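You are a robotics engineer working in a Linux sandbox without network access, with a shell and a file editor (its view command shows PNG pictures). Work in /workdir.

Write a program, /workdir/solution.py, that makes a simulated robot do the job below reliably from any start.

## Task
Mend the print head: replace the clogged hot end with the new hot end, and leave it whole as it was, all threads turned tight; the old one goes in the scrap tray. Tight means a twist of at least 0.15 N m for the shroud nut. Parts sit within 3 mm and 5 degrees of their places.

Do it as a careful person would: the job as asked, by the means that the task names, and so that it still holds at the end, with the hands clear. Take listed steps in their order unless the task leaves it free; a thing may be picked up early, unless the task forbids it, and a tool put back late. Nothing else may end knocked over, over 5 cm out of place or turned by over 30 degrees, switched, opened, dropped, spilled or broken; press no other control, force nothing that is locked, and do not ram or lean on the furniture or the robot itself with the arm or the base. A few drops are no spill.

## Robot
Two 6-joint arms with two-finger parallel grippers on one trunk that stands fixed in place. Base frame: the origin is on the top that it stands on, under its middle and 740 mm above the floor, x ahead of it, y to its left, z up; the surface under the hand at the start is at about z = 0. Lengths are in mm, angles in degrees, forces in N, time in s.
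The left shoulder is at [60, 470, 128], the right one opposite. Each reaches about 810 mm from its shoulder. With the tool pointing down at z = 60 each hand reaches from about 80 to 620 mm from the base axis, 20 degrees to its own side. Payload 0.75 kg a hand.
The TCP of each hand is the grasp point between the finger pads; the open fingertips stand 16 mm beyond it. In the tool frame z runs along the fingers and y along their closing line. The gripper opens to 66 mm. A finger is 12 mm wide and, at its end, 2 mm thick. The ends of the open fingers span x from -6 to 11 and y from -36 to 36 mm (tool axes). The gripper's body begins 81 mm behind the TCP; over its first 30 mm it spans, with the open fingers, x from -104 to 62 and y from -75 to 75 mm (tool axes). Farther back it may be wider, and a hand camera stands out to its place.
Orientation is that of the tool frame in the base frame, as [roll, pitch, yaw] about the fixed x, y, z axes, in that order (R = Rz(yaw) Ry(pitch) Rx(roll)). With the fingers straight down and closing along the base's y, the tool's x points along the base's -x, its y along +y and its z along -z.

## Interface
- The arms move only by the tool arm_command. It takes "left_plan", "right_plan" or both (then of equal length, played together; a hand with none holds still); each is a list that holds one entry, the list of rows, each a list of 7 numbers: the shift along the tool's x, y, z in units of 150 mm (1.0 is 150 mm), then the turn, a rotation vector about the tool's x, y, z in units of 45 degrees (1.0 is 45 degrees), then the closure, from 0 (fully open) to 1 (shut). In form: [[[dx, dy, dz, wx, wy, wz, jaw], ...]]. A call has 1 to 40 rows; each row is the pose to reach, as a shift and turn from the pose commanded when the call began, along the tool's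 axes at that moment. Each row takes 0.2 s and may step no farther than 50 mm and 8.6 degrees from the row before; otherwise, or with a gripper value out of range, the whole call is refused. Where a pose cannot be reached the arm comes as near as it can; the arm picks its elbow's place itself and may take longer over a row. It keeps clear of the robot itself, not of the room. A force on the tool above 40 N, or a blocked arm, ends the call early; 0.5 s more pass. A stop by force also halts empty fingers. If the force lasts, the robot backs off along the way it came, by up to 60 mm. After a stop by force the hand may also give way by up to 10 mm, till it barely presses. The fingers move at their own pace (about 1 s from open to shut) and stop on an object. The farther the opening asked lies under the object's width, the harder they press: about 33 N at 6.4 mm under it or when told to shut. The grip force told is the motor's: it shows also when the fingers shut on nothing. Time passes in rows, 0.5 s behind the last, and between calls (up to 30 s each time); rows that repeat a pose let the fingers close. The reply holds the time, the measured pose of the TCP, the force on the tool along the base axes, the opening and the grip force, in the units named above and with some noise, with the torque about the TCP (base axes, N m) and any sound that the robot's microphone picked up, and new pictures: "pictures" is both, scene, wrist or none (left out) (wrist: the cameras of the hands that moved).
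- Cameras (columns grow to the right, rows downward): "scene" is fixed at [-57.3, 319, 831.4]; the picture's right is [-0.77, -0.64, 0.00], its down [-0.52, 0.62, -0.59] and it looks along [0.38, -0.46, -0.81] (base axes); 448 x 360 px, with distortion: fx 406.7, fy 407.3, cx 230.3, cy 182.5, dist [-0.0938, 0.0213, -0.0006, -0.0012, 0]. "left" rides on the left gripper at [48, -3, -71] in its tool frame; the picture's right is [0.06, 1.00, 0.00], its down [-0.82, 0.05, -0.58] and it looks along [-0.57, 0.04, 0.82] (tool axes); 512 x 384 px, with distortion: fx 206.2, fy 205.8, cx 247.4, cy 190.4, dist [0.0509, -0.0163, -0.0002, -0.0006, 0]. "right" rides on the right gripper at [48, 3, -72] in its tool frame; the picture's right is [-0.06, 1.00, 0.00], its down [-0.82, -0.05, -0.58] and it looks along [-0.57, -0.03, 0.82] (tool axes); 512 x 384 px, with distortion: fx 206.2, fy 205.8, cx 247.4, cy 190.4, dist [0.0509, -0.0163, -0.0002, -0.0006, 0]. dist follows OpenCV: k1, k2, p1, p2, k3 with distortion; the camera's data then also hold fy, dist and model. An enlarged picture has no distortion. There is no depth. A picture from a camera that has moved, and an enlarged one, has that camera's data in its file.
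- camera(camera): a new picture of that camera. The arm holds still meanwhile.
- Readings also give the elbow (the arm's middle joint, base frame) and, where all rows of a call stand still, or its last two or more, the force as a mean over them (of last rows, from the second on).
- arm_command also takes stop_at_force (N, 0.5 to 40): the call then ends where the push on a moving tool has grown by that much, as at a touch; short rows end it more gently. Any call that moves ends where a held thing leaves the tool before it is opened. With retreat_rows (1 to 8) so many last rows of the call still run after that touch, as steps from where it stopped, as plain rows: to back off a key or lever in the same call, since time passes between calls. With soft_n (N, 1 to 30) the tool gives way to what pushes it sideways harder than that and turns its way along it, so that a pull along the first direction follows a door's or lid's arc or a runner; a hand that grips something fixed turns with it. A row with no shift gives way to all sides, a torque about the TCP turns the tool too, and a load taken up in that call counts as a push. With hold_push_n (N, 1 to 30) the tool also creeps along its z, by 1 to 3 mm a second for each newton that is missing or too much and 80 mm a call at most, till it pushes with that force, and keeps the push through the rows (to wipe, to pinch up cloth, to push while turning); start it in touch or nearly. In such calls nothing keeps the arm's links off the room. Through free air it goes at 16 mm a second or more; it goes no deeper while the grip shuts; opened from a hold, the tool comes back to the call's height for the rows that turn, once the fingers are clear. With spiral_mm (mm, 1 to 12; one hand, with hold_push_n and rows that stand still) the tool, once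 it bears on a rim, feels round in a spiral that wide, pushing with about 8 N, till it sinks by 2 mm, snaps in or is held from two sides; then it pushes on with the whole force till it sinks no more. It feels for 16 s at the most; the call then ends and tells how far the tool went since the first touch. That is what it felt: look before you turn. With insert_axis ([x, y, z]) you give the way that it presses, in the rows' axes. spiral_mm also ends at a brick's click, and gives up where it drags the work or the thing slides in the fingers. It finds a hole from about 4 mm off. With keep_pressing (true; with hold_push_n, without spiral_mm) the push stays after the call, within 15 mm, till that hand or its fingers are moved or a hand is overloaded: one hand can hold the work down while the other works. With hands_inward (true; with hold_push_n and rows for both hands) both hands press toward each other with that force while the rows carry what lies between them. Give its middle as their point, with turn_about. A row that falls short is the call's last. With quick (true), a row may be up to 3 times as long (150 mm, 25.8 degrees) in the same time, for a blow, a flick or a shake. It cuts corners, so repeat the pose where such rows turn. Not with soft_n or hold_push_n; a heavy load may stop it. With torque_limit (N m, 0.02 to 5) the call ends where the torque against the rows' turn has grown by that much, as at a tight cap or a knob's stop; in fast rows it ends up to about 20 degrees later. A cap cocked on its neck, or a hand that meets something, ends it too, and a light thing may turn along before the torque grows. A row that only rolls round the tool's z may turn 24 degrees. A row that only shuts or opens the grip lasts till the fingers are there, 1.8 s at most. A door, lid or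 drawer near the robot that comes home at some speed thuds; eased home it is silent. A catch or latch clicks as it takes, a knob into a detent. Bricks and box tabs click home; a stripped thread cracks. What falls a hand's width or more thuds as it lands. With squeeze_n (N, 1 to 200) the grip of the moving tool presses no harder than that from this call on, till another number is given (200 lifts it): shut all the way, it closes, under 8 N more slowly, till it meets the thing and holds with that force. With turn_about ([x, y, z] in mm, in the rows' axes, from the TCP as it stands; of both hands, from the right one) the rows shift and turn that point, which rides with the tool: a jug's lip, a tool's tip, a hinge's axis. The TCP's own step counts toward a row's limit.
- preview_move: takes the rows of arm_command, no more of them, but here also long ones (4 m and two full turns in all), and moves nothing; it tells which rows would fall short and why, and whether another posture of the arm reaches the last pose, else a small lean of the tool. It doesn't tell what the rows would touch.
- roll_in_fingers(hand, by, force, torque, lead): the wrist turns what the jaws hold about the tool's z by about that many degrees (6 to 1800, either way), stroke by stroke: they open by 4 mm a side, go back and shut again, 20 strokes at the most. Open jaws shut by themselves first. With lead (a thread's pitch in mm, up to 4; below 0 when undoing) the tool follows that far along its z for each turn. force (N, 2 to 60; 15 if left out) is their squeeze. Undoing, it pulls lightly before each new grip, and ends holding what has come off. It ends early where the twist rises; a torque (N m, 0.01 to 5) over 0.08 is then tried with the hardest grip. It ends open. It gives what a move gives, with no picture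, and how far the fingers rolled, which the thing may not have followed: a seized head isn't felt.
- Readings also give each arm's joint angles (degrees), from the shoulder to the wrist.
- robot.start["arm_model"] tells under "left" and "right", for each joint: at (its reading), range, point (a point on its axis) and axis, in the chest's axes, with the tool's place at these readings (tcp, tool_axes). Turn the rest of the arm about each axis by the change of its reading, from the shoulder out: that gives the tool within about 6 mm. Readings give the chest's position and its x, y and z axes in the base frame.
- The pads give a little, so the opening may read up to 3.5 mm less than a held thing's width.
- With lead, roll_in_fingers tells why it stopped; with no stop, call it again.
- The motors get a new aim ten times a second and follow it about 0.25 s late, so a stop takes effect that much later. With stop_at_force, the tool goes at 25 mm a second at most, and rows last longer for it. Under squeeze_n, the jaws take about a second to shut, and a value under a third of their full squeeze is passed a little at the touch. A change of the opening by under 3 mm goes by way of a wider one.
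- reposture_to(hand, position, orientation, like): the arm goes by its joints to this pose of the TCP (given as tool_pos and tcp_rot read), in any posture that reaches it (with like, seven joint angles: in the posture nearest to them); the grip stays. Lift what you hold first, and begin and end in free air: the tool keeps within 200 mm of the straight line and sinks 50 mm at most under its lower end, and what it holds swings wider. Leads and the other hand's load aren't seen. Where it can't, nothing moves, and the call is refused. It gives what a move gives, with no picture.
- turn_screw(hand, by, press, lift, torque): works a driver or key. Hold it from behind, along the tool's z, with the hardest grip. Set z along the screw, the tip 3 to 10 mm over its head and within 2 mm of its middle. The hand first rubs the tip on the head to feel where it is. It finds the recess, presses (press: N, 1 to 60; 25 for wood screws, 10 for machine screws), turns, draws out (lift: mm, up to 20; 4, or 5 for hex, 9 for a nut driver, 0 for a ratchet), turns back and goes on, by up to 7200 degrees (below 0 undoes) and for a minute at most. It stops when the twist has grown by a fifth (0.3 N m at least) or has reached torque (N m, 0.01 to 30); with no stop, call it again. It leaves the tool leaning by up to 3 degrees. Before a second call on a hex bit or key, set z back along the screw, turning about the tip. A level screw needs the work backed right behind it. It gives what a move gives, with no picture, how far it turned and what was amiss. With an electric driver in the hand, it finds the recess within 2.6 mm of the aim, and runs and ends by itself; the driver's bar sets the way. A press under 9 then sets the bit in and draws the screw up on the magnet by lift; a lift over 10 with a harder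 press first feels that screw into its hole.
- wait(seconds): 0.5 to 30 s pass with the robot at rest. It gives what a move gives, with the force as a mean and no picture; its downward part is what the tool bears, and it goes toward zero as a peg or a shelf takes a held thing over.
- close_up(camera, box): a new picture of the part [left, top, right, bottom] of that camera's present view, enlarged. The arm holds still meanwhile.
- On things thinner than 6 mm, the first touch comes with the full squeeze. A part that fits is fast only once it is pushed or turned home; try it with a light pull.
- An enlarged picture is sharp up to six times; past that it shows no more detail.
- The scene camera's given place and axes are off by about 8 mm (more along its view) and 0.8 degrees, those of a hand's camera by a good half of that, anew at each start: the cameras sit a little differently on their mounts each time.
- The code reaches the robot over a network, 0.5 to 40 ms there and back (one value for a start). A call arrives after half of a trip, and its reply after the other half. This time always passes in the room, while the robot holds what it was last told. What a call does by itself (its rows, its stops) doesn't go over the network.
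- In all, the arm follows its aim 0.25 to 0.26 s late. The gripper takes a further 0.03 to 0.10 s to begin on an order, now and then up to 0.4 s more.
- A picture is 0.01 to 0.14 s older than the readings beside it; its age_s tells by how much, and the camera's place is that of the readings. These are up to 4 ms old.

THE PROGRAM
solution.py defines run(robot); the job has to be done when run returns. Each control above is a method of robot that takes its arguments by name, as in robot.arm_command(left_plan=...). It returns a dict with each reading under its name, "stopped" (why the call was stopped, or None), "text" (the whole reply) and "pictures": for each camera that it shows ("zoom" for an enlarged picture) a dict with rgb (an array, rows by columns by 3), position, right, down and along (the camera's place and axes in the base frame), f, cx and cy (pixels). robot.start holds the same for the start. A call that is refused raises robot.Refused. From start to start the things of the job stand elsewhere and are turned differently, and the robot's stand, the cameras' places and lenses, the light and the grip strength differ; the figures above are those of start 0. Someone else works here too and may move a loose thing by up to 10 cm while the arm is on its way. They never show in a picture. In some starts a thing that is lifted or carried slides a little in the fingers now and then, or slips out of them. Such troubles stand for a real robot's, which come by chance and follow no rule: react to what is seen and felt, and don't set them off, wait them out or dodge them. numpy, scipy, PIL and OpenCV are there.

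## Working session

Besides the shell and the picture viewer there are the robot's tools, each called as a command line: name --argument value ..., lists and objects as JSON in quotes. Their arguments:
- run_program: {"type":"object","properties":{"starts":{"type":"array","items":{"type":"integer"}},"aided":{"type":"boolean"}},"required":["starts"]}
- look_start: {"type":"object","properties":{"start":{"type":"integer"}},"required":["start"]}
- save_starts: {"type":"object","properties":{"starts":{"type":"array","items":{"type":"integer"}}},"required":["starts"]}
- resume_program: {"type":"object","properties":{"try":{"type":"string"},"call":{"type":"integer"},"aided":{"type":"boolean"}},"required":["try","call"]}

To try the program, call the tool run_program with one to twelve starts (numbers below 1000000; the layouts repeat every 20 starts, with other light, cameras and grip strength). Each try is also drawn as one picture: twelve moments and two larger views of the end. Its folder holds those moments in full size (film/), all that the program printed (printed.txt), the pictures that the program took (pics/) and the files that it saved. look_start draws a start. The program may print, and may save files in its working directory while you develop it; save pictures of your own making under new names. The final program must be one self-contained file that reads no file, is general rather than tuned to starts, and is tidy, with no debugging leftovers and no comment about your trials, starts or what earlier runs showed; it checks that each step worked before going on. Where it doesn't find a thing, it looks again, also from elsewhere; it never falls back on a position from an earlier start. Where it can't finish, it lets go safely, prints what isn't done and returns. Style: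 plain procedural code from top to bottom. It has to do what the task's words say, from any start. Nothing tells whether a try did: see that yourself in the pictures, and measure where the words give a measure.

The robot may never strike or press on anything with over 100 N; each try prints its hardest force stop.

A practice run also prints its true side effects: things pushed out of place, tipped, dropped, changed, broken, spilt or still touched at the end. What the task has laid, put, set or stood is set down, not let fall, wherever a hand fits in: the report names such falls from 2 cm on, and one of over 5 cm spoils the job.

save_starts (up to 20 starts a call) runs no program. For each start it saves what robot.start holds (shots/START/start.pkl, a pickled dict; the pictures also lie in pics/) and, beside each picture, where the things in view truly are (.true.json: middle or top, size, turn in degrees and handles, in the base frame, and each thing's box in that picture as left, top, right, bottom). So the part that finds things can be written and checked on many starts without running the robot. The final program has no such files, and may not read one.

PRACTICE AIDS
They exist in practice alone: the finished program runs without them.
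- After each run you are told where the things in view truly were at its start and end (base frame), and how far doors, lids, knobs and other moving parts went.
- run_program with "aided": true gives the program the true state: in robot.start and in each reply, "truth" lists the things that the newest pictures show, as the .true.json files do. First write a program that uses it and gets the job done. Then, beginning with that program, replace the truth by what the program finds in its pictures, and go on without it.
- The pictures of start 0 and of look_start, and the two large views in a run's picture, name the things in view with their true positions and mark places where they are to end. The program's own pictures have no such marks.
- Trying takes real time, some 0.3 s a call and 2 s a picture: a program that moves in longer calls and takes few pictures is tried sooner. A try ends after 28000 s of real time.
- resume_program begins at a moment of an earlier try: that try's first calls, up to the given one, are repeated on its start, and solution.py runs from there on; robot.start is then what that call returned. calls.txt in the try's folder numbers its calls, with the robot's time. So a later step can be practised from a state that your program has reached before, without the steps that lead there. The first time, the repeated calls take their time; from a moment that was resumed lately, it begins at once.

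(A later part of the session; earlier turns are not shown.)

```bash
cd /workdir; ls; wc -l src/*; cat build.sh; ls dev
```

```text
build.sh
dev
old
pics
runs
shots
solution.py
src
start0
  138 src/a_geom.py
  123 src/b_model.py
  197 src/c_fit.py
  207 src/d_arm.py
  226 src/e_see.py
  204 src/f_way.py
  260 src/g_job.py
   80 src/h_run.py
 1435 total
#!/bin/bash
cd /workdir; cat src/[a-y]_*.py dev/hooks.py dev/$1.py > solution.py; python -c "import ast;ast.parse(open('solution.py').read());exec(open('solution.py').read())"
P.pkl
P2.pkl
P3.pkl
b.sh
ba0.py
base.py
hooks.py
lib.py
m1.png
m2.png
m3.png
mock.py
model.py
model2.py
mont.py
mv.py
n.sh
ov.py
r5.pkl
sub.py
sum.sh
t1.py
t10.py
t11.py
t12.py
t13.py
t14.py
t15.py
t16.py
t17.py
t18.py
t19.py
t2.py
t20.py
t21.py
t22.py
t23.py
t24.py
t25.py
t26.py
t3.py
t4.py
t40.py
t41.py
t42.py
t43.py
t44.py
t45.py
t46.py
t47.py
t5.py
t6.py
t7.py
t8.py
t9.py
tr.py
withck.sh
x1.py
x10.py
x11.py
x12.py
x2.py
x3.py
x4.py
x5.py
x6.py
x7.py
x8.py
x9.py
```

```bash
cd /workdir; cat src/a_geom.py src/b_model.py
```

```text
import cv2
import numpy as np
from numpy.linalg import inv
from scipy.ndimage import gaussian_filter1d
from scipy.optimize import least_squares
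from scipy.spatial.transform import Rotation


# ---------------------------------------------------------------- poses (4 x 4, mm and degrees)

def pose(shift=(0, 0, 0), turn=(0, 0, 0)):
    T = np.eye(4)
    T[:3, :3] = cv2.Rodrigues(np.radians(np.array(turn, float)))[0]
    T[:3, 3] = shift
    return T


def raised(T, height):
    return pose((0, 0, height)) @ T


def turned(T, pivot, turn):
    return pose(pivot, turn) @ pose(np.negative(pivot)) @ T


def apply(T, points):
    return np.asarray(points, float) @ T[:3, :3].T + T[:3, 3]


def turn_of(T):
    return Rotation.from_matrix(T[:3, :3]).as_rotvec(degrees=True)


def yaw_of(T):
    return np.degrees(np.arctan2(T[1, 0] - T[0, 1], T[0, 0] + T[1, 1]))


def tilt_of(T):
    return np.degrees(np.arccos(np.clip(T[2, 2], -1, 1)))


def apart(first, second):
    """The distance and the angle between two poses."""
    change = inv(first) @ second
    return np.array([norm(change[:3, 3]), norm(turn_of(change))])


def wrap(angle, period=360):
    return (angle + period / 2) % period - period / 2


def norm(v):
    return np.linalg.norm(v, axis=-1)


def unit(v):
    return v / np.maximum(norm(v), 1e-9)[..., None]


# ---------------------------------------------------------------- solids

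def loft(paint, low, high, weight=1.0, spacing=2.0):
    """A solid between two rings of points, with its face planes and sample points on its edges."""
    low, high = np.array(low, float), np.array(high, float)
    up = unit(np.cross(low - low.mean(0), np.roll(low, -1, 0) - low.mean(0)).sum(0))
    if up @ (high - low).mean(0) < 0:
        low, high, up = low[::-1], high[::-1], -up
    low_next, high_next = np.roll(low, -1, 0), np.roll(high, -1, 0)
    sides = unit(np.cross(high_next - low, high - low_next))
    edges = []
    for i, side in enumerate(sides):
        edges += [(low[i], low_next[i], -up, side), (high[i], high_next[i], up, side),
                  (low[i], high[i], sides[i - 1], side)]
    samples = []
    for a, b, first, second in edges:
        count = int(norm(b - a) / spacing + 0.87)
        samples += [(a + (b - a) * (k + 0.5) / count, unit(b - a), first, second) for k in range(count)]
    normals = np.vstack([sides, up, -up])
    offsets = (normals * np.vstack([low, high[0], low[0]])).sum(1)
    return dict(paint=paint, normals=normals, offsets=offsets, samples=np.array(samples).reshape(-1, 4, 3),
                corners=np.vstack([low, high]), weight=weight)


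def prism(paint, outline, z0, z1, **options):
    return loft(paint, [(x, y, z0) for x, y in outline], [(x, y, z1) for x, y in outline], **options)


def box(paint, x0, x1, y0, y1, z0, z1, **options):
    return prism(paint, [(x0, y0), (x1, y0), (x1, y1), (x0, y1)], z0, z1, **options)


def ring(radius, x=0.0, y=0.0, count=20):
    angles = np.arange(count) * 2 * np.pi / count
    return np.c_[x + radius * np.cos(angles), y + radius * np.sin(angles)]


def rod(paint, x0, x1, radius, height, **options):
    """A cylinder along x."""
    return loft(paint, *[[(x, y, z) for y, z in ring(radius, 0, height)] for x in (x0, x1)], **options)


def body(*solids):
    """Joins solids; edges buried in another solid, or flush with one of the same paint, are left out."""
    samples, paints, weights = [], [], []
    for solid in solids:
        keep = np.full(len(solid["samples"]), solid["weight"] > 0)
        for other in solids:
            if other is not solid:
                outside = (solid["samples"][:, 0] @ other["normals"].T - other["offsets"]).max(1)
                keep &= outside > (0.05 if other["paint"] == solid["paint"] else -0.05)
        samples.append(solid["samples"][keep])
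        paints.append(np.full(keep.sum(), solid["paint"]))
        weights.append(np.full(keep.sum(), solid["weight"]))
    return dict(solids=solids, samples=np.vstack(samples), paints=np.concatenate(paints),
                weights=np.concatenate(weights), corners=np.vstack([s["corners"] for s in solids]))


def cast(origin, rays, scene, shrink=0.0):
    """Distance (in ray lengths) and paint of the first solid that each ray meets."""
    nearest = np.full(len(rays), np.inf)
    paints = np.full(len(rays), BEIGE)
    for shape, T in scene:
        start, local = apply(inv(T), origin), rays @ T[:3, :3]
        for solid in shape["solids"]:
            slope = local @ solid["normals"].T + 1e-12
            reach = (solid["offsets"] - shrink - solid["normals"] @ start) / slope
            enter = np.where(slope < 0, reach, 0).max(1)
            hit = (enter < np.where(slope > 0, reach, np.inf).min(1)) & (enter < nearest)
            nearest[hit], paints[hit] = enter[hit], solid["paint"]
    return nearest, paints


def corners_of(group):
    return np.vstack([apply(T, shape["corners"]) for shape, T in group])


def moved(T, group):
    return [(shape, T @ local) for shape, local in group]


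# ---------------------------------------------------------------- the things of the job

# Paints, as log(red / green), log(blue / green) and log brightness. The table is beige.
BEIGE, STEEL, GREY, BLACK, TEAL, ORANGE, YELLOW, BLUE, RED, PURPLE = range(10)
PAINTS = np.array([(0.14, -0.24, 5.1), (0.09, -0.07, 5.1), (0.08, -0.06, 4.9), (0.10, -0.13, 3.8), (-0.65, -0.10, 4.6),
                   (0.60, -0.60, 4.8), (0.23, -0.88, 4.7), (-0.40, 0.45, 4.5), (1.15, -0.22, 3.9), (0.48, 0.58, 4.6)])
COLOUR_SPREAD = np.array([0.04, 0.04, 0.25])

# The head's frame lies on the table midway between the two studs, x from the nozzle to the neck.
# A part's frame has the same axes and lies in its underside, below where it is gripped.
SIDES = (1, -1)
STUD_Y, THREAD_PITCH, THREAD_LENGTH = 29.0, 0.8, 5.0

# The parts have some play on the fixture, so its own edges weigh more than theirs.
FIXTURE = body(
    box(STEEL, -103.5, 33.6, -61.5, 61.5, 9.05, 9.15, weight=4, spacing=3),
    box(GREY, -90.5, 22.2, -42.2, 42.2, 15.9, 16, weight=4, spacing=3),
    *[prism(BLACK, ring(1.75, x, 53.1 * s, 12), 13.04, 13.06, weight=4, spacing=1)
      for x in (-93.25, 23.1) for s in SIDES],
    *[box(GREY, -6.9, 6.9, 22.2 * s, 35.8 * s, 18, 34.9, weight=1.6, spacing=3) for s in SIDES],
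    *[box(GREY, x - 4.1, x + 4.1, 11.6 * s, 19.9 * s, 18, 40.5, weight=1.6, spacing=3)
      for x in (-44.1, -12.1) for s in SIDES],
    *[prism(GREY, ring(2.55, 0, STUD_Y * s, 12), 35, 68.5, weight=1.2, spacing=3) for s in SIDES])

NUT = body(
    prism(ORANGE, ring(10.49 + 0.47 * np.cos(np.arange(48) * np.pi / 3), count=48), 4.2, 13.67),
    prism(ORANGE, ring(6.94), 0.1, 4.3),
    prism(ORANGE, ring(2.9, count=12), 0, 0.02),
    prism(YELLOW, ring(4.42), 14, 14.02))

SHROUD = body(
    box(TEAL, -35.15, -23, -26, 26, 14, 17.15),
    box(TEAL, -34.6, -32.4, -23, 23, 4, 16),
    box(TEAL, 15, 32, -37, 37, 13.1, 16.8),
    *[box(TEAL, -34.6, 12.7, 26 * s, 23.6 * s, 0, 16) for s in SIDES],
    *[box(TEAL, -35.15, 15.5, 26 * s, 17 * s, 14, 17.15) for s in SIDES],
    *[box(TEAL, -19 + 6.85 * k, -16 + 6.85 * k, -18, 18, 14, 17.15, spacing=4) for k in range(5)])

FAN = body(box(BLACK, -20, 20, -20, 20, 0, 10), prism(STEEL, ring(7.75), 10, 10.02))

CLAMP = body(
    box(YELLOW, -7, 7, -37, 37, 0, 15.9),
    *[prism(YELLOW, ring(radius, 0, STUD_Y * s, 12), z, z + 0.02)
      for radius, z in ((4.2, -0.08), (3.2, 15.96)) for s in SIDES])


def scrap_tray():
    def outline(inset, z):
        x, y, cut = 55 - inset, 75.1 - inset, 5 - 0.58 * inset
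        return [(a * s, b * s, z) for s in SIDES for a, b in ((x, cut - y), (x, y - cut), (x - cut, y), (cut - x, y))]

    def wall(k, inset, z):
        outer, inner = outline(inset, z), outline(inset + 2.3, z)
        return [outer[k - 1], outer[k], inner[k], inner[k - 1]]

    return body(loft(PURPLE, outline(2.9, 0.1), outline(2.9, 4), weight=0),
                *[loft(PURPLE, wall(k, 1.9, 0), wall(k, 0, 24), spacing=5) for k in range(8)])


def hot_end(block):
    return body(
        *[box(RED, -18.05 + 3.45 * k, -16.5 + 3.45 * k, -11, 11, 0.1, 21.9, weight=0.3 if k % 10 else 1, spacing=4)
          for k in range(11)],
        rod(RED, -17.8, 36.1, 5.75, 11), rod(RED, 36.1, 42.1, 9.8, 11), rod(BLACK, 42.1, 46.1, 3.8, 11),
        box(block, -45.55, -24.5, -9.55, 9.55, 0.5, 21.5), rod(YELLOW, -54, -45.55, 2, 11, weight=0))


def fingers(opening):
    """Both fingers in the tool's frame."""
    def section(side, z, x0, x1, inner, outer):
        return [(x, side * (opening / 2 + y), z) for x, y in ((x0, inner), (x1, inner), (x1, outer), (x0, outer))]

    solids = []
    for side in SIDES:
        tip, middle = section(side, 16, -1.46, 8.61, -0.08, 1.5), section(side, -14, -11.97, 14.29, 2.9, 15.7)
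        solids += [loft(BLACK, tip, middle, spacing=0.7),
                   loft(BLACK, middle, section(side, -50, -25, 23, 6, 36), weight=0, spacing=50)]
    return body(*solids)


# keys: the paints that give a thing away; middle, area: of the patch that the first one shows.
# period: the turn after which it looks the same; flips: the turns about a level axis after which it does.
# near_misses: poses that its edges fit almost as well.
# home: its place in the head; lead_in: where (x, z) it is lined up on the way there.
# ways: the hand's turns that grip it; rolls: turns that show it other sides of about the same width.
# tips, ahead: where the fingertips and the TCP then are; width, gap: the opening on it and round it.
def nut(side):
    return dict(shape=NUT, keys=[ORANGE], middle=(0, 0, 9), area=380, period=45, threaded=True,
                near_misses=[pose(turn=(0, 0, 15 * s)) for s in SIDES],
                home=pose((0, STUD_Y * side, 55)), lead_in=[(0, 18.5)],
                ways=range(0, 360, 45), tips=4, ahead=0.8, width=22, gap=33)


def end(block):
    rolls = [pose((0, 0, 11), (angle, 0, 0)) @ pose((0, 0, -11)) for angle in (90, 180, 270)]
    return dict(shape=hot_end(block), keys=[RED, block], middle=(0, 0, 11), area=1400, period=360, flips=rolls,
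                near_misses=[pose((3.45 * s, 0, 0)) for s in SIDES],
                home=pose((-28, 0, 18)), lead_in=[(0, 27), (0, 10)],
                ways=(180, 0), rolls=rolls[:1], tips=8, ahead=2.5, width=22, gap=33)


THINGS = {
    "head": dict(shape=FIXTURE, keys=[TEAL, ORANGE], middle=(-23, 0, 52), area=3000, period=360,
                 near_misses=[pose((x, y, 0)) for x, y in ring(14, count=6)]),
    "tray": dict(shape=scrap_tray(), keys=[PURPLE], middle=(0, 0, 12), area=18000, period=180),
    "left nut": nut(1),
    "right nut": nut(-1),
    "shroud": dict(shape=SHROUD, keys=[TEAL], middle=(0, 0, 9), area=3200, period=360,
                   near_misses=[pose((3 * s, 0, 0)) for s in SIDES],
                   home=pose((-23, 0, 38)), lead_in=[(0, 22.5)], ways=(180, 0), tips=4, ahead=3.5, width=52, gap=66),
    "fan": dict(shape=FAN, keys=[BLACK], middle=(0, 0, 5), area=1600, period=90,
                home=pose((-28.1, 0, 40.9)), lead_in=[(-2.5, 14), (-0.4, 7)],
                ways=(180, 0), rolls=[pose(turn=(0, 0, 90))], tips=3, ahead=3.5, width=40, gap=54),
    "clamp": dict(shape=CLAMP, keys=[YELLOW], middle=(0, 0, 8), area=1300, period=180,
                  home=pose((0, 0, 35.2)), lead_in=[(0, 38.5)],
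                  ways=(-90, 90), rolls=[pose((-8, 0, 8), (0, 90, 0))], tips=7.5, ahead=3.5, width=14, gap=26),
    "clogged hot end": end(BLACK),
    "new hot end": end(BLUE),
}
NUTS = ["right nut", "left nut"]
COVERS = ["shroud", "fan", "clamp"]
```

```bash
cd /workdir; cat src/c_fit.py src/d_arm.py
```

```text
# ---------------------------------------------------------------- fitting shapes to pictures

NEAR, FAR = (16, 8, 5, 3), (44, 24, 10, 5, 3)  # how many pixels off an edge is looked for, round by round


def make_view(picture, camera_pose=None):
    given = np.eye(4)
    given[:3, :3] = Rotation.from_matrix(np.c_[picture["right"], picture["down"], picture["along"]]).as_matrix()
    given[:3, 3] = picture["position"]
    return dict(rgb=picture["rgb"].astype(np.float32), f=picture["f"], centre=np.array([picture["cx"], picture["cy"]]),
                given=given, T=given if camera_pose is None else camera_pose, fingers=[])


def project(view, points):
    local = apply(inv(view["T"]), points)
    return view["f"] * local[..., :2] / np.maximum(local[..., 2:], 1.0) + view["centre"]


def rays_of(view, pixels):
    flat = (np.asarray(pixels, float) - view["centre"]) / view["f"]
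    return np.concatenate([flat, np.ones_like(flat[..., :1])], -1) @ view["T"][:3, :3].T


def on_level(view, pixels, z):
    """Where the pixels' rays meet the level plane at height z."""
    rays, eye = rays_of(view, pixels), view["T"][:3, 3]
    return eye + rays * (z - eye[2]) / np.minimum(rays[..., 2:], -1e-3)


def in_picture(view, pixels, border=0):
    return (pixels >= border).all(-1) & (pixels <= np.array(view["rgb"].shape[1::-1]) - 1 - border).all(-1)


def paints_of(view):
    """The nearest paint for each pixel."""
    logs = np.log(cv2.GaussianBlur(view["rgb"], (0, 0), 0.7) + 15.0)
    colours = np.stack([logs[..., 0] - logs[..., 1], logs[..., 2] - logs[..., 1], logs.mean(-1)], -1)
    return norm((colours[:, :, None] - PAINTS) * [1, 1, 0.3]).argmin(2)


def visible_edges(view, group, others, creases):
    """Edge points of the group that the view should show: place, picture normal, colour step, weight."""
    eye = view["T"][:3, 3]
    samples = np.vstack([shape["samples"] @ T[:3, :3].T + np.outer([1, 0, 0, 0], T[:3, 3]) for shape, T in group])
    paints = np.concatenate([shape["paints"] for shape, _ in group])
    weights = np.concatenate([shape["weights"] for shape, _ in group])
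    facing = np.einsum("nij,nj->ni", samples[:, 2:], unit(eye - samples[:, 0]))
    outline = (facing > 0).sum(1) == 1
    crease = creases & (facing.min(1) > 0.08) & ((samples[:, 2] * samples[:, 3]).sum(1) < 0.7)
    pixels = project(view, samples[:, 0])
    keep = (outline | crease) & in_picture(view, pixels, 4)
    scene = group + others + moved(view["T"], view["fingers"])
    keep[keep] = cast(eye, samples[keep, 0] - eye, scene, 0.1)[0] > 0.997
    samples, paints, weights, outline, pixels = (a[keep] for a in (samples, paints, weights, outline, pixels))
    points = samples[:, 0]
    normals = unit(project(view, points + 0.1 * samples[:, 1]) - pixels) @ np.array([[0.0, 1], [-1, 0]])
    outward = project(view, points + 0.1 * (samples[:, 2] + samples[:, 3])) - pixels
    normals *= np.where((normals * outward).sum(1) < 0, -1, 1)[:, None]
    beside = np.vstack([pixels + 1.5 * normals, pixels - 1.5 * normals])
    depth, found = cast(eye, rays_of(view, beside), scene)
    clear = depth.reshape(2, -1).min(0) > apply(inv(view["T"]), points)[:, 2] - 6
    steps = np.where(outline[:, None], PAINTS[found[:len(points)]] - PAINTS[paints], 0.0)
    return points[clear], normals[clear], steps[clear], weights[clear]


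def edge_responses(view, pixels, normals, steps, reach):
    """How much the picture looks like each expected edge, pixel by pixel along its normal."""
    along = np.arange(-reach - 6, reach + 7)[None, :, None] * normals[:, None]
    profile = 0
    for side in (-2, -1, 0, 1, 2):
        grid = (pixels[:, None] + along + side * normals[:, None, ::-1] * [1, -1]).astype(np.float32)
        profile = profile + cv2.remap(view["rgb"], grid, None, cv2.INTER_LINEAR, borderMode=cv2.BORDER_REPLICATE) / 5
    slope = gaussian_filter1d(profile, 1.0, axis=1, order=1) / (gaussian_filter1d(profile, 5.0, axis=1) + 15)
    slope = np.stack([slope[..., 0] - slope[..., 1], slope[..., 2] - slope[..., 1], slope.mean(-1)], -1)[:, 6:-6]
    scaled = steps / COLOUR_SPREAD
    known = norm(scaled) > 2
    signed = np.einsum("nkc,nc->nk", slope / COLOUR_SPREAD, scaled) / np.maximum(norm(scaled), 1)[:, None] ** 2
    return np.where(known[:, None], np.maximum(signed, 0) * 4, np.abs(slope[..., 2]) * 6), known


def edge_candidates(response):
    """Offsets and strengths of the peaks in each row of responses."""
    left, middle, right = response[:, :-2], response[:, 1:-1], response[:, 2:]
    peak = (middle > left) & (middle >= right) & (middle > 0.15)
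    fine = 0.5 * (right - left) / np.maximum(2 * middle - left - right, 1e-6)
    offsets = np.arange(middle.shape[1]) - middle.shape[1] // 2 + np.where(peak, fine, 0)
    return offsets, np.where(peak, np.tanh(1.5 * middle), 0)


def edge_jacobian(view, points, normals, frame):
    """Pixels along each normal for a shift (mm) and turn (degrees) along the frame's own axes."""
    local = apply(inv(view["T"]), points)
    pull = np.c_[normals, -(normals * local[:, :2]).sum(1) / local[:, 2]] * view["f"] / local[:, 2:]
    pull = pull @ view["T"][:3, :3].T @ frame[:3, :3]
    return np.c_[pull, np.radians(np.cross(apply(inv(frame), points), pull))]


def match_edges(view, group, others, frame, reach, creases=True):
    points, normals, steps, weights = visible_edges(view, group, others, creases)
    if len(points) < 8:
        return None
    response, known = edge_responses(view, project(view, points), normals, steps, reach)
    offsets, strengths = edge_candidates(response)
    return dict(J=edge_jacobian(view, points, normals, frame), offsets=offsets, strengths=strengths,
                weights=weights * np.where(known, 1.0, 0.5), points=points, normals=normals, known=known)


def nearest_peaks(match, slid, width):
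    gaps = match["offsets"] - slid[:, None]
    merit = match["strengths"] * np.exp(-0.5 * (gaps / width) ** 2)
    best = (np.arange(len(gaps)), merit.argmax(1))
    return gaps[best], merit[best]


def best_slide(match, reach):
    """The plain shift in the picture that brings most edges onto peaks."""
    strengths = gaussian_filter1d(match["strengths"], 2.0, axis=1, mode="constant") * match["weights"][:, None]
    slides = np.mgrid[-reach:reach + 1:2, -reach:reach + 1:2].reshape(2, -1).T
    slides = slides[norm(slides) <= reach]
    columns = np.rint(slides @ match["normals"].T).astype(int) + reach
    votes = strengths[np.arange(len(strengths)), columns].sum(1)
    return slides[np.argmax(votes * (1 - 0.15 * (norm(slides) / reach) ** 2))]


def fit(view, group, others, frame, slack, reaches, creases=True):
    """Moves a rigid group of shapes till its edges lie on those in the picture.

    slack holds the expected errors along and about the frame's axes.
    Returns the move (in base axes) and the share of edges found.
    """
    total, prior = np.eye(4), np.diag(1.0 / np.array(slack, float) ** 2)
    for reach in reaches:
        here = total @ frame
        match = match_edges(view, moved(total, group), others, here, reach + 1, creases)
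        if match is None:
            return np.eye(4), 0.0
        so_far = inv(frame) @ here
        so_far, step, J = np.r_[so_far[:3, 3], turn_of(so_far)], np.zeros(6), match["J"]
        if reach > 16:
            wanted = match["normals"] @ best_slide(match, reach)
            step = np.linalg.solve(J.T @ J / len(J) / 4 + prior, J.T @ wanted / len(J) / 4)
        for width in np.geomspace(0.6, 0.3, 8) * min(reach, 14):
            gaps, merit = nearest_peaks(match, J @ step, width)
            weights = merit * match["weights"] / max(width, 1.5) ** 2
            normal = J.T @ (J * weights[:, None]) + prior
            step += np.linalg.solve(normal, J.T @ (weights * gaps) - prior @ (so_far + step))
        total = here @ pose(step[:3], step[3:]) @ inv(frame)
    return total, np.average(np.minimum(1, 2 * nearest_peaks(match, J @ step, 1.2)[1]), weights=match["weights"])


def patches(view, others, key, level, size):
    """The middles of a paint's patches that no known shape explains, taken to lie at this level; best size first."""
    mask = cv2.morphologyEx((paints_of(view) == key).astype(np.uint8), cv2.MORPH_CLOSE, np.ones((3, 3)))
    for shape, T in others + moved(view["T"], view["fingers"]):
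        for solid in shape["solids"]:
            if solid["paint"] == key:
                fill_hull(mask, project(view, apply(T, solid["corners"])), 0, 4)
    _, _, stats, middles = cv2.connectedComponentsWithStats(mask)
    found = []
    for count, middle in zip(stats[1:, cv2.CC_STAT_AREA], middles[1:]):
        place, across, down = on_level(view, middle + [(0, 0), (1, 0), (0, 1)], level)
        ratio = count * norm(np.cross(across - place, down - place)) / size
        if count >= 8 and 0.15 < ratio < 6:
            found.append((abs(np.log(ratio)), place))
    return [place for _, place in sorted(found, key=lambda entry: entry[0])]


def fill_hull(picture, pixels, value, margin):
    outline = cv2.convexHull(np.clip(pixels, -9999, 9999).round().astype(np.int32))
    cv2.fillConvexPoly(picture, outline, float(value))
    cv2.polylines(picture, [outline], True, float(value), max(1, 2 * margin))


def likely_poses(view, group, others, keys, guesses, rest=None):
    """Ranks guesses by how well their key paints cover those seen; returns (overlap, pose), best first.

    With rest, which moves a pose along the line of sight till it lies on something, they slide onto the paint first.
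    """
    eye, spread = view["T"][:3, 3], project(view, np.vstack([apply(T, corners_of(group)) for T in guesses]))
    low, high = spread.min(0), spread.max(0)
    pixels = np.stack(np.meshgrid(*np.linspace(1.15 * low - 0.15 * high, 1.15 * high - 0.15 * low, 52).T), -1)
    pixels = pixels[in_picture(view, pixels)].round().astype(int)
    rays, paints = rays_of(view, pixels), paints_of(view)[pixels[:, 1], pixels[:, 0]]
    front, known = cast(eye, rays, others + moved(view["T"], view["fingers"]))
    there = (paints == keys[0]) & (paints != known)
    ranked = []
    for T in guesses:
        for slides_left in range(2 if rest else 0, -1, -1):
            depth, drawn = cast(eye, rays, moved(T, group))
            here, second = ((depth < front) & (drawn == key) for key in (keys[0], keys[-1]))
            if slides_left and here.any() and there.any():
                T = rest(pose((rays[there].mean(0) - rays[here].mean(0)) * depth[here].mean()) @ T)
        overlap = (here & (paints == keys[0])).sum() / max(1, (here | there).sum())
        ranked.append((overlap * min(1, ((paints[second] == keys[-1]).sum() + 2) / (0.4 * second.sum() + 2)), T))
    return sorted(ranked, key=lambda entry: -entry[0])


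# ---------------------------------------------------------------- moving an arm

JOINTS = [0, 1, 3, 4, 5, 6]
FULL_OPENING = 66.0
POINTING_DOWN = np.diag([-1.0, 1, -1, 1])
USUAL_DRAG = np.array([0.15, 0.8, 0.5, 0.22, 0.22, 0.2])


class Setback(Exception):
    """A step did not work; the message says what was seen or felt."""


def make_arm(robot, name):
    start, model = robot.start, robot.start["arm_model"][name]
    chest, tool = np.eye(4), np.eye(4)
    chest[:3, :3], chest[:3, 3] = np.transpose(start["chest axes"]), start["chest position"]
    tool[:3, :3], tool[:3, 3] = Rotation.from_matrix(np.transpose(model["tool_axes"])).as_matrix(), model["tcp"]
    arm = dict(robot=robot, name=name, zero=np.array(model["at"])[JOINTS], tool=chest @ tool,
               limits=np.array(model["range"])[JOINTS], points=apply(chest, np.array(model["point"])[JOINTS]),
               axes=unit(np.array(model["axis"])[JOINTS]) @ chest[:3, :3].T,
               bias=np.zeros(6),                      # true joint angles minus those read
               sag=np.array([0, -0.35, 0, 0, 0, 0]),  # aim minus angle, midway through the friction
               drag=USUAL_DRAG,                       # how far a moving joint trails that
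               gap=start[name + "_opening"])
    take_readings(arm, start)
    arm["aim"] = arm["q"].copy()
    arm["mount"] = inv(forward(arm, arm["q"])[0]) @ make_view(start["pictures"][name])["given"]
    return arm


def forward(arm, q):
    """The tool's pose at these joint angles, and its shift and turn per degree of each."""
    T, axes, points = np.eye(4), [], []
    for axis, point, angle in zip(arm["axes"], arm["points"], q - arm["zero"]):
        axes.append(T[:3, :3] @ axis)
        points.append(apply(T, point))
        link = pose(turn=axis * angle)
        link[:3, 3] = point - link[:3, :3] @ point
        T = T @ link
    T = T @ arm["tool"]
    return T, np.vstack([np.radians(np.cross(axes, T[:3, 3] - points)).T, np.transpose(axes)])


def solve(arm, target, q):
    for _ in range(40):
        T, J = forward(arm, q)
        error = np.r_[target[:3, 3] - T[:3, 3], turn_of(target @ inv(T))]
        if norm(error) < 0.005:
            break
        step = np.linalg.solve(J.T @ J + 1e-3 * np.eye(6), J.T @ error)
        q = q + step / max(1, np.abs(step[:5]).max() / 15)
        q[:5] = np.clip(q[:5], *arm["limits"][:5].T)
    return q


def take_readings(arm, reply):
    name = arm["name"]
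    T = pose(reply[name + "_tool_pos"])
    T[:3, :3] = Rotation.from_euler("xyz", reply[name + "_tcp_rot"], degrees=True).as_matrix()
    arm["q"] = solve(arm, T, np.array(reply[name + "_joint angles"])[JOINTS])
    arm["opening"] = reply[name + "_opening"]


def hand(arm):
    """Where the tool truly is, as far as known."""
    return forward(arm, arm["q"] + arm["bias"])[0]


def stretch(arm, T):
    """The distance from shoulder to wrist for this tool pose, as a share of the arm's length."""
    shoulder, elbow, wrist = arm["points"][[1, 2, 4]]
    return norm(apply(T @ inv(arm["tool"]), wrist) - shoulder) / (norm(elbow - shoulder) + norm(wrist - elbow))


def within_reach(arm, T):
    """The pose, leant outward as far as the arm's length makes necessary."""
    axis = unit(np.cross(T[:3, 3] - arm["points"][1], [0, 0, 1]))
    for angle in np.arange(0, 60, 0.5):
        leant = turned(T, T[:3, 3], axis * angle)
        if stretch(arm, leant) < 0.99:
            break
    return leant


def command(arm, rows, aim, **options):
    """Plays rows that end at this joint aim; a stop leaves the aim where the arm is. Returns why it stopped."""
    reply = arm["robot"].arm_command(**{arm["name"] + "_plan": [np.array(rows).tolist()]}, **options)
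    take_readings(arm, reply)
    if "out of reach" in reply["text"] and not reply["stopped"]:
        arm["aim"] = arm["q"] + arm["sag"]
        return "the %s arm fell short" % arm["name"]
    arm["aim"] = arm["q"].copy() if reply["stopped"] else aim
    return reply["stopped"]


def send(arm, aims):
    """Plays a list of joint aims, in as many rows and calls as that takes."""
    steps = []
    for before, aim in zip([arm["aim"]] + aims, aims):
        size = max(apart(forward(arm, before)[0], forward(arm, aim)[0]) / (49, 8.5))
        steps += list(np.linspace(before, aim, 2 if size < 1 else int(2 * size) + 2)[1:])
    while steps:
        begin, rows = inv(forward(arm, arm["aim"])[0]), []
        for aim in steps[:40]:
            change = begin @ forward(arm, aim)[0]
            if norm(turn_of(change)) > 170:
                break
            rows.append(np.r_[change[:3, 3] / 150, turn_of(change) / 45, 1 - arm["gap"] / FULL_OPENING])
        stopped = command(arm, rows, steps[len(rows) - 1])
        if stopped:
            raise Setback(stopped)
        steps = steps[len(rows):]


def follow(arm, path, free=True):
    """Runs through joint angles, aiming ahead by the friction, and relaxes at the end. Free moves teach the friction."""
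    steps = np.diff(np.vstack([arm["q"], path]), axis=0)
    ways = np.sign(steps) * (np.abs(steps).sum(0) > 0.04)
    aims = list(path + arm["sag"] + arm["drag"] * ways)
    send(arm, [arm["q"] + arm["sag"] + 0.8 * arm["drag"] * ways[0]] + aims + [aims[-1], path[-1] + arm["sag"]])
    if free:
        sure = (np.abs(steps[-3:].sum(0)) > 0.15) & (ways[-3:] == ways[-1]).all(0)
        short = np.clip(path[-1] - arm["q"], -0.6, 0.6) * sure
        beyond = path[-1] - np.clip(path[-1], arm["q"] - arm["drag"] - 0.15, arm["q"] + arm["drag"] + 0.15)
        arm["sag"] = arm["sag"] + 0.3 * short + 0.6 * np.clip(beyond, -0.8, 0.8)
        arm["drag"] = np.clip(arm["drag"] + 0.08 * short * ways[-1], 0.5 * USUAL_DRAG, 1.5 * USUAL_DRAG)


def line_to(arm, begin, target, pace):
    """Joint angles along a straight line from the angles begin to a true pose, pace mm apart."""
    here = forward(arm, begin + arm["bias"])[0]
    end = solve(arm, within_reach(arm, target), begin + arm["bias"])
    end[5] = np.clip(wrap(end[5]), *(arm["limits"][5] + [3, -3]))
    change = end - arm["bias"] - begin
    turn = max(norm(turn_of(inv(here) @ target)), abs(change[5] - change[0]))
    count = int(max(norm(target[:3, 3] - here[:3, 3]) / pace, turn / 6.5)) + 1
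    path = []
    for share in np.arange(1, count + 1) / count:
        q = begin + arm["bias"] + change * share
        T = forward(arm, q)[0]
        T[:3, 3] = here[:3, 3] + (target[:3, 3] - here[:3, 3]) * share
        path.append(solve(arm, within_reach(arm, T), q) - arm["bias"])
    return path


def move(arm, *targets, pace=22.0, free=True):
    path = [arm["q"]]
    for target in targets:
        path += line_to(arm, path[-1], target, pace)
    follow(arm, np.array(path[1:]), free)


def wiggle(arm, target):
    """Moves slowly while the wrist swings the fingertips round a small circle."""
    path = np.array(line_to(arm, arm["q"], target, norm(target[:3, 3] - hand(arm)[:3, 3]) / 8.5))
    path[:-1, 3:5] += ring(0.28, count=len(path) - 1)
    follow(arm, path, free=False)


def settle(arm, target, point=(0, 0, 16), within=0.45):
    """Brings a point of the tool onto its place, unless something is in the way; the wrist makes the last corrections."""
    stalls = []
    for _ in range(6):
        T, J = forward(arm, arm["q"] + arm["bias"])
        miss, turn, sag = apply(target, point) - apply(T, point), turn_of(target @ inv(T)), arm["sag"]
        if (np.abs([norm(miss[:2]), miss[2], norm(turn[:2]), turn[2]]) > np.add(within, (1.5, 0.7, 0.5, 2.5))).any():
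            move(arm, target, pace=6)
            stalls = stalls + [sag] if (apart(T, hand(arm)) < (0.3, 0.7)).all() else []
        elif norm(miss[:2]) > within or abs(turn[2]) > 1.5 * within:
            J[:3] += np.radians(np.cross(J[3:].T, T[:3, :3] @ point)).T
            step = np.linalg.solve(J[np.ix_([0, 1, 5], [3, 4, 5])], np.r_[miss[:2], turn[2]])
            follow(arm, (arm["q"] + np.r_[0, 0, 0, step])[None])
        else:
            return
        if len(stalls) == 2:
            arm["sag"] = stalls[0]
            return


def set_gap(arm, gap):
    arm["gap"] = min(gap, FULL_OPENING)
    send(arm, [arm["aim"]])


def roll(arm, angle, rate=24, **options):
    """Lets the fingers reach their opening, then turns the tool about its axis, anticlockwise as seen from above.

    Returns whether the torque ended the turn.
    """
    angles = np.linspace(0, angle, int(abs(angle) / rate) + 2)
    rows = [[0, 0, 0, 0, 0, -angle / 45, 1 - arm["gap"] / FULL_OPENING] for angle in angles]
    stopped = command(arm, rows, arm["aim"] + [0, 0, 0, 0, 0, angle * roll_sense(arm)], **options)
    if stopped and "torque" not in stopped:
        raise Setback(stopped)
    return bool(stopped)


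def roll_sense(arm):
    """1 if the last joint counts anticlockwise with the tool pointing down, else -1."""
    return -np.sign(arm["axes"][5] @ arm["tool"][:3, 2])


def room_to_roll(arm, way):
    """How far the wrist can still roll, anticlockwise for way 1 and clockwise for -1."""
    return arm["limits"][5, 1] - 10 - way * arm["aim"][5] * roll_sense(arm)
```

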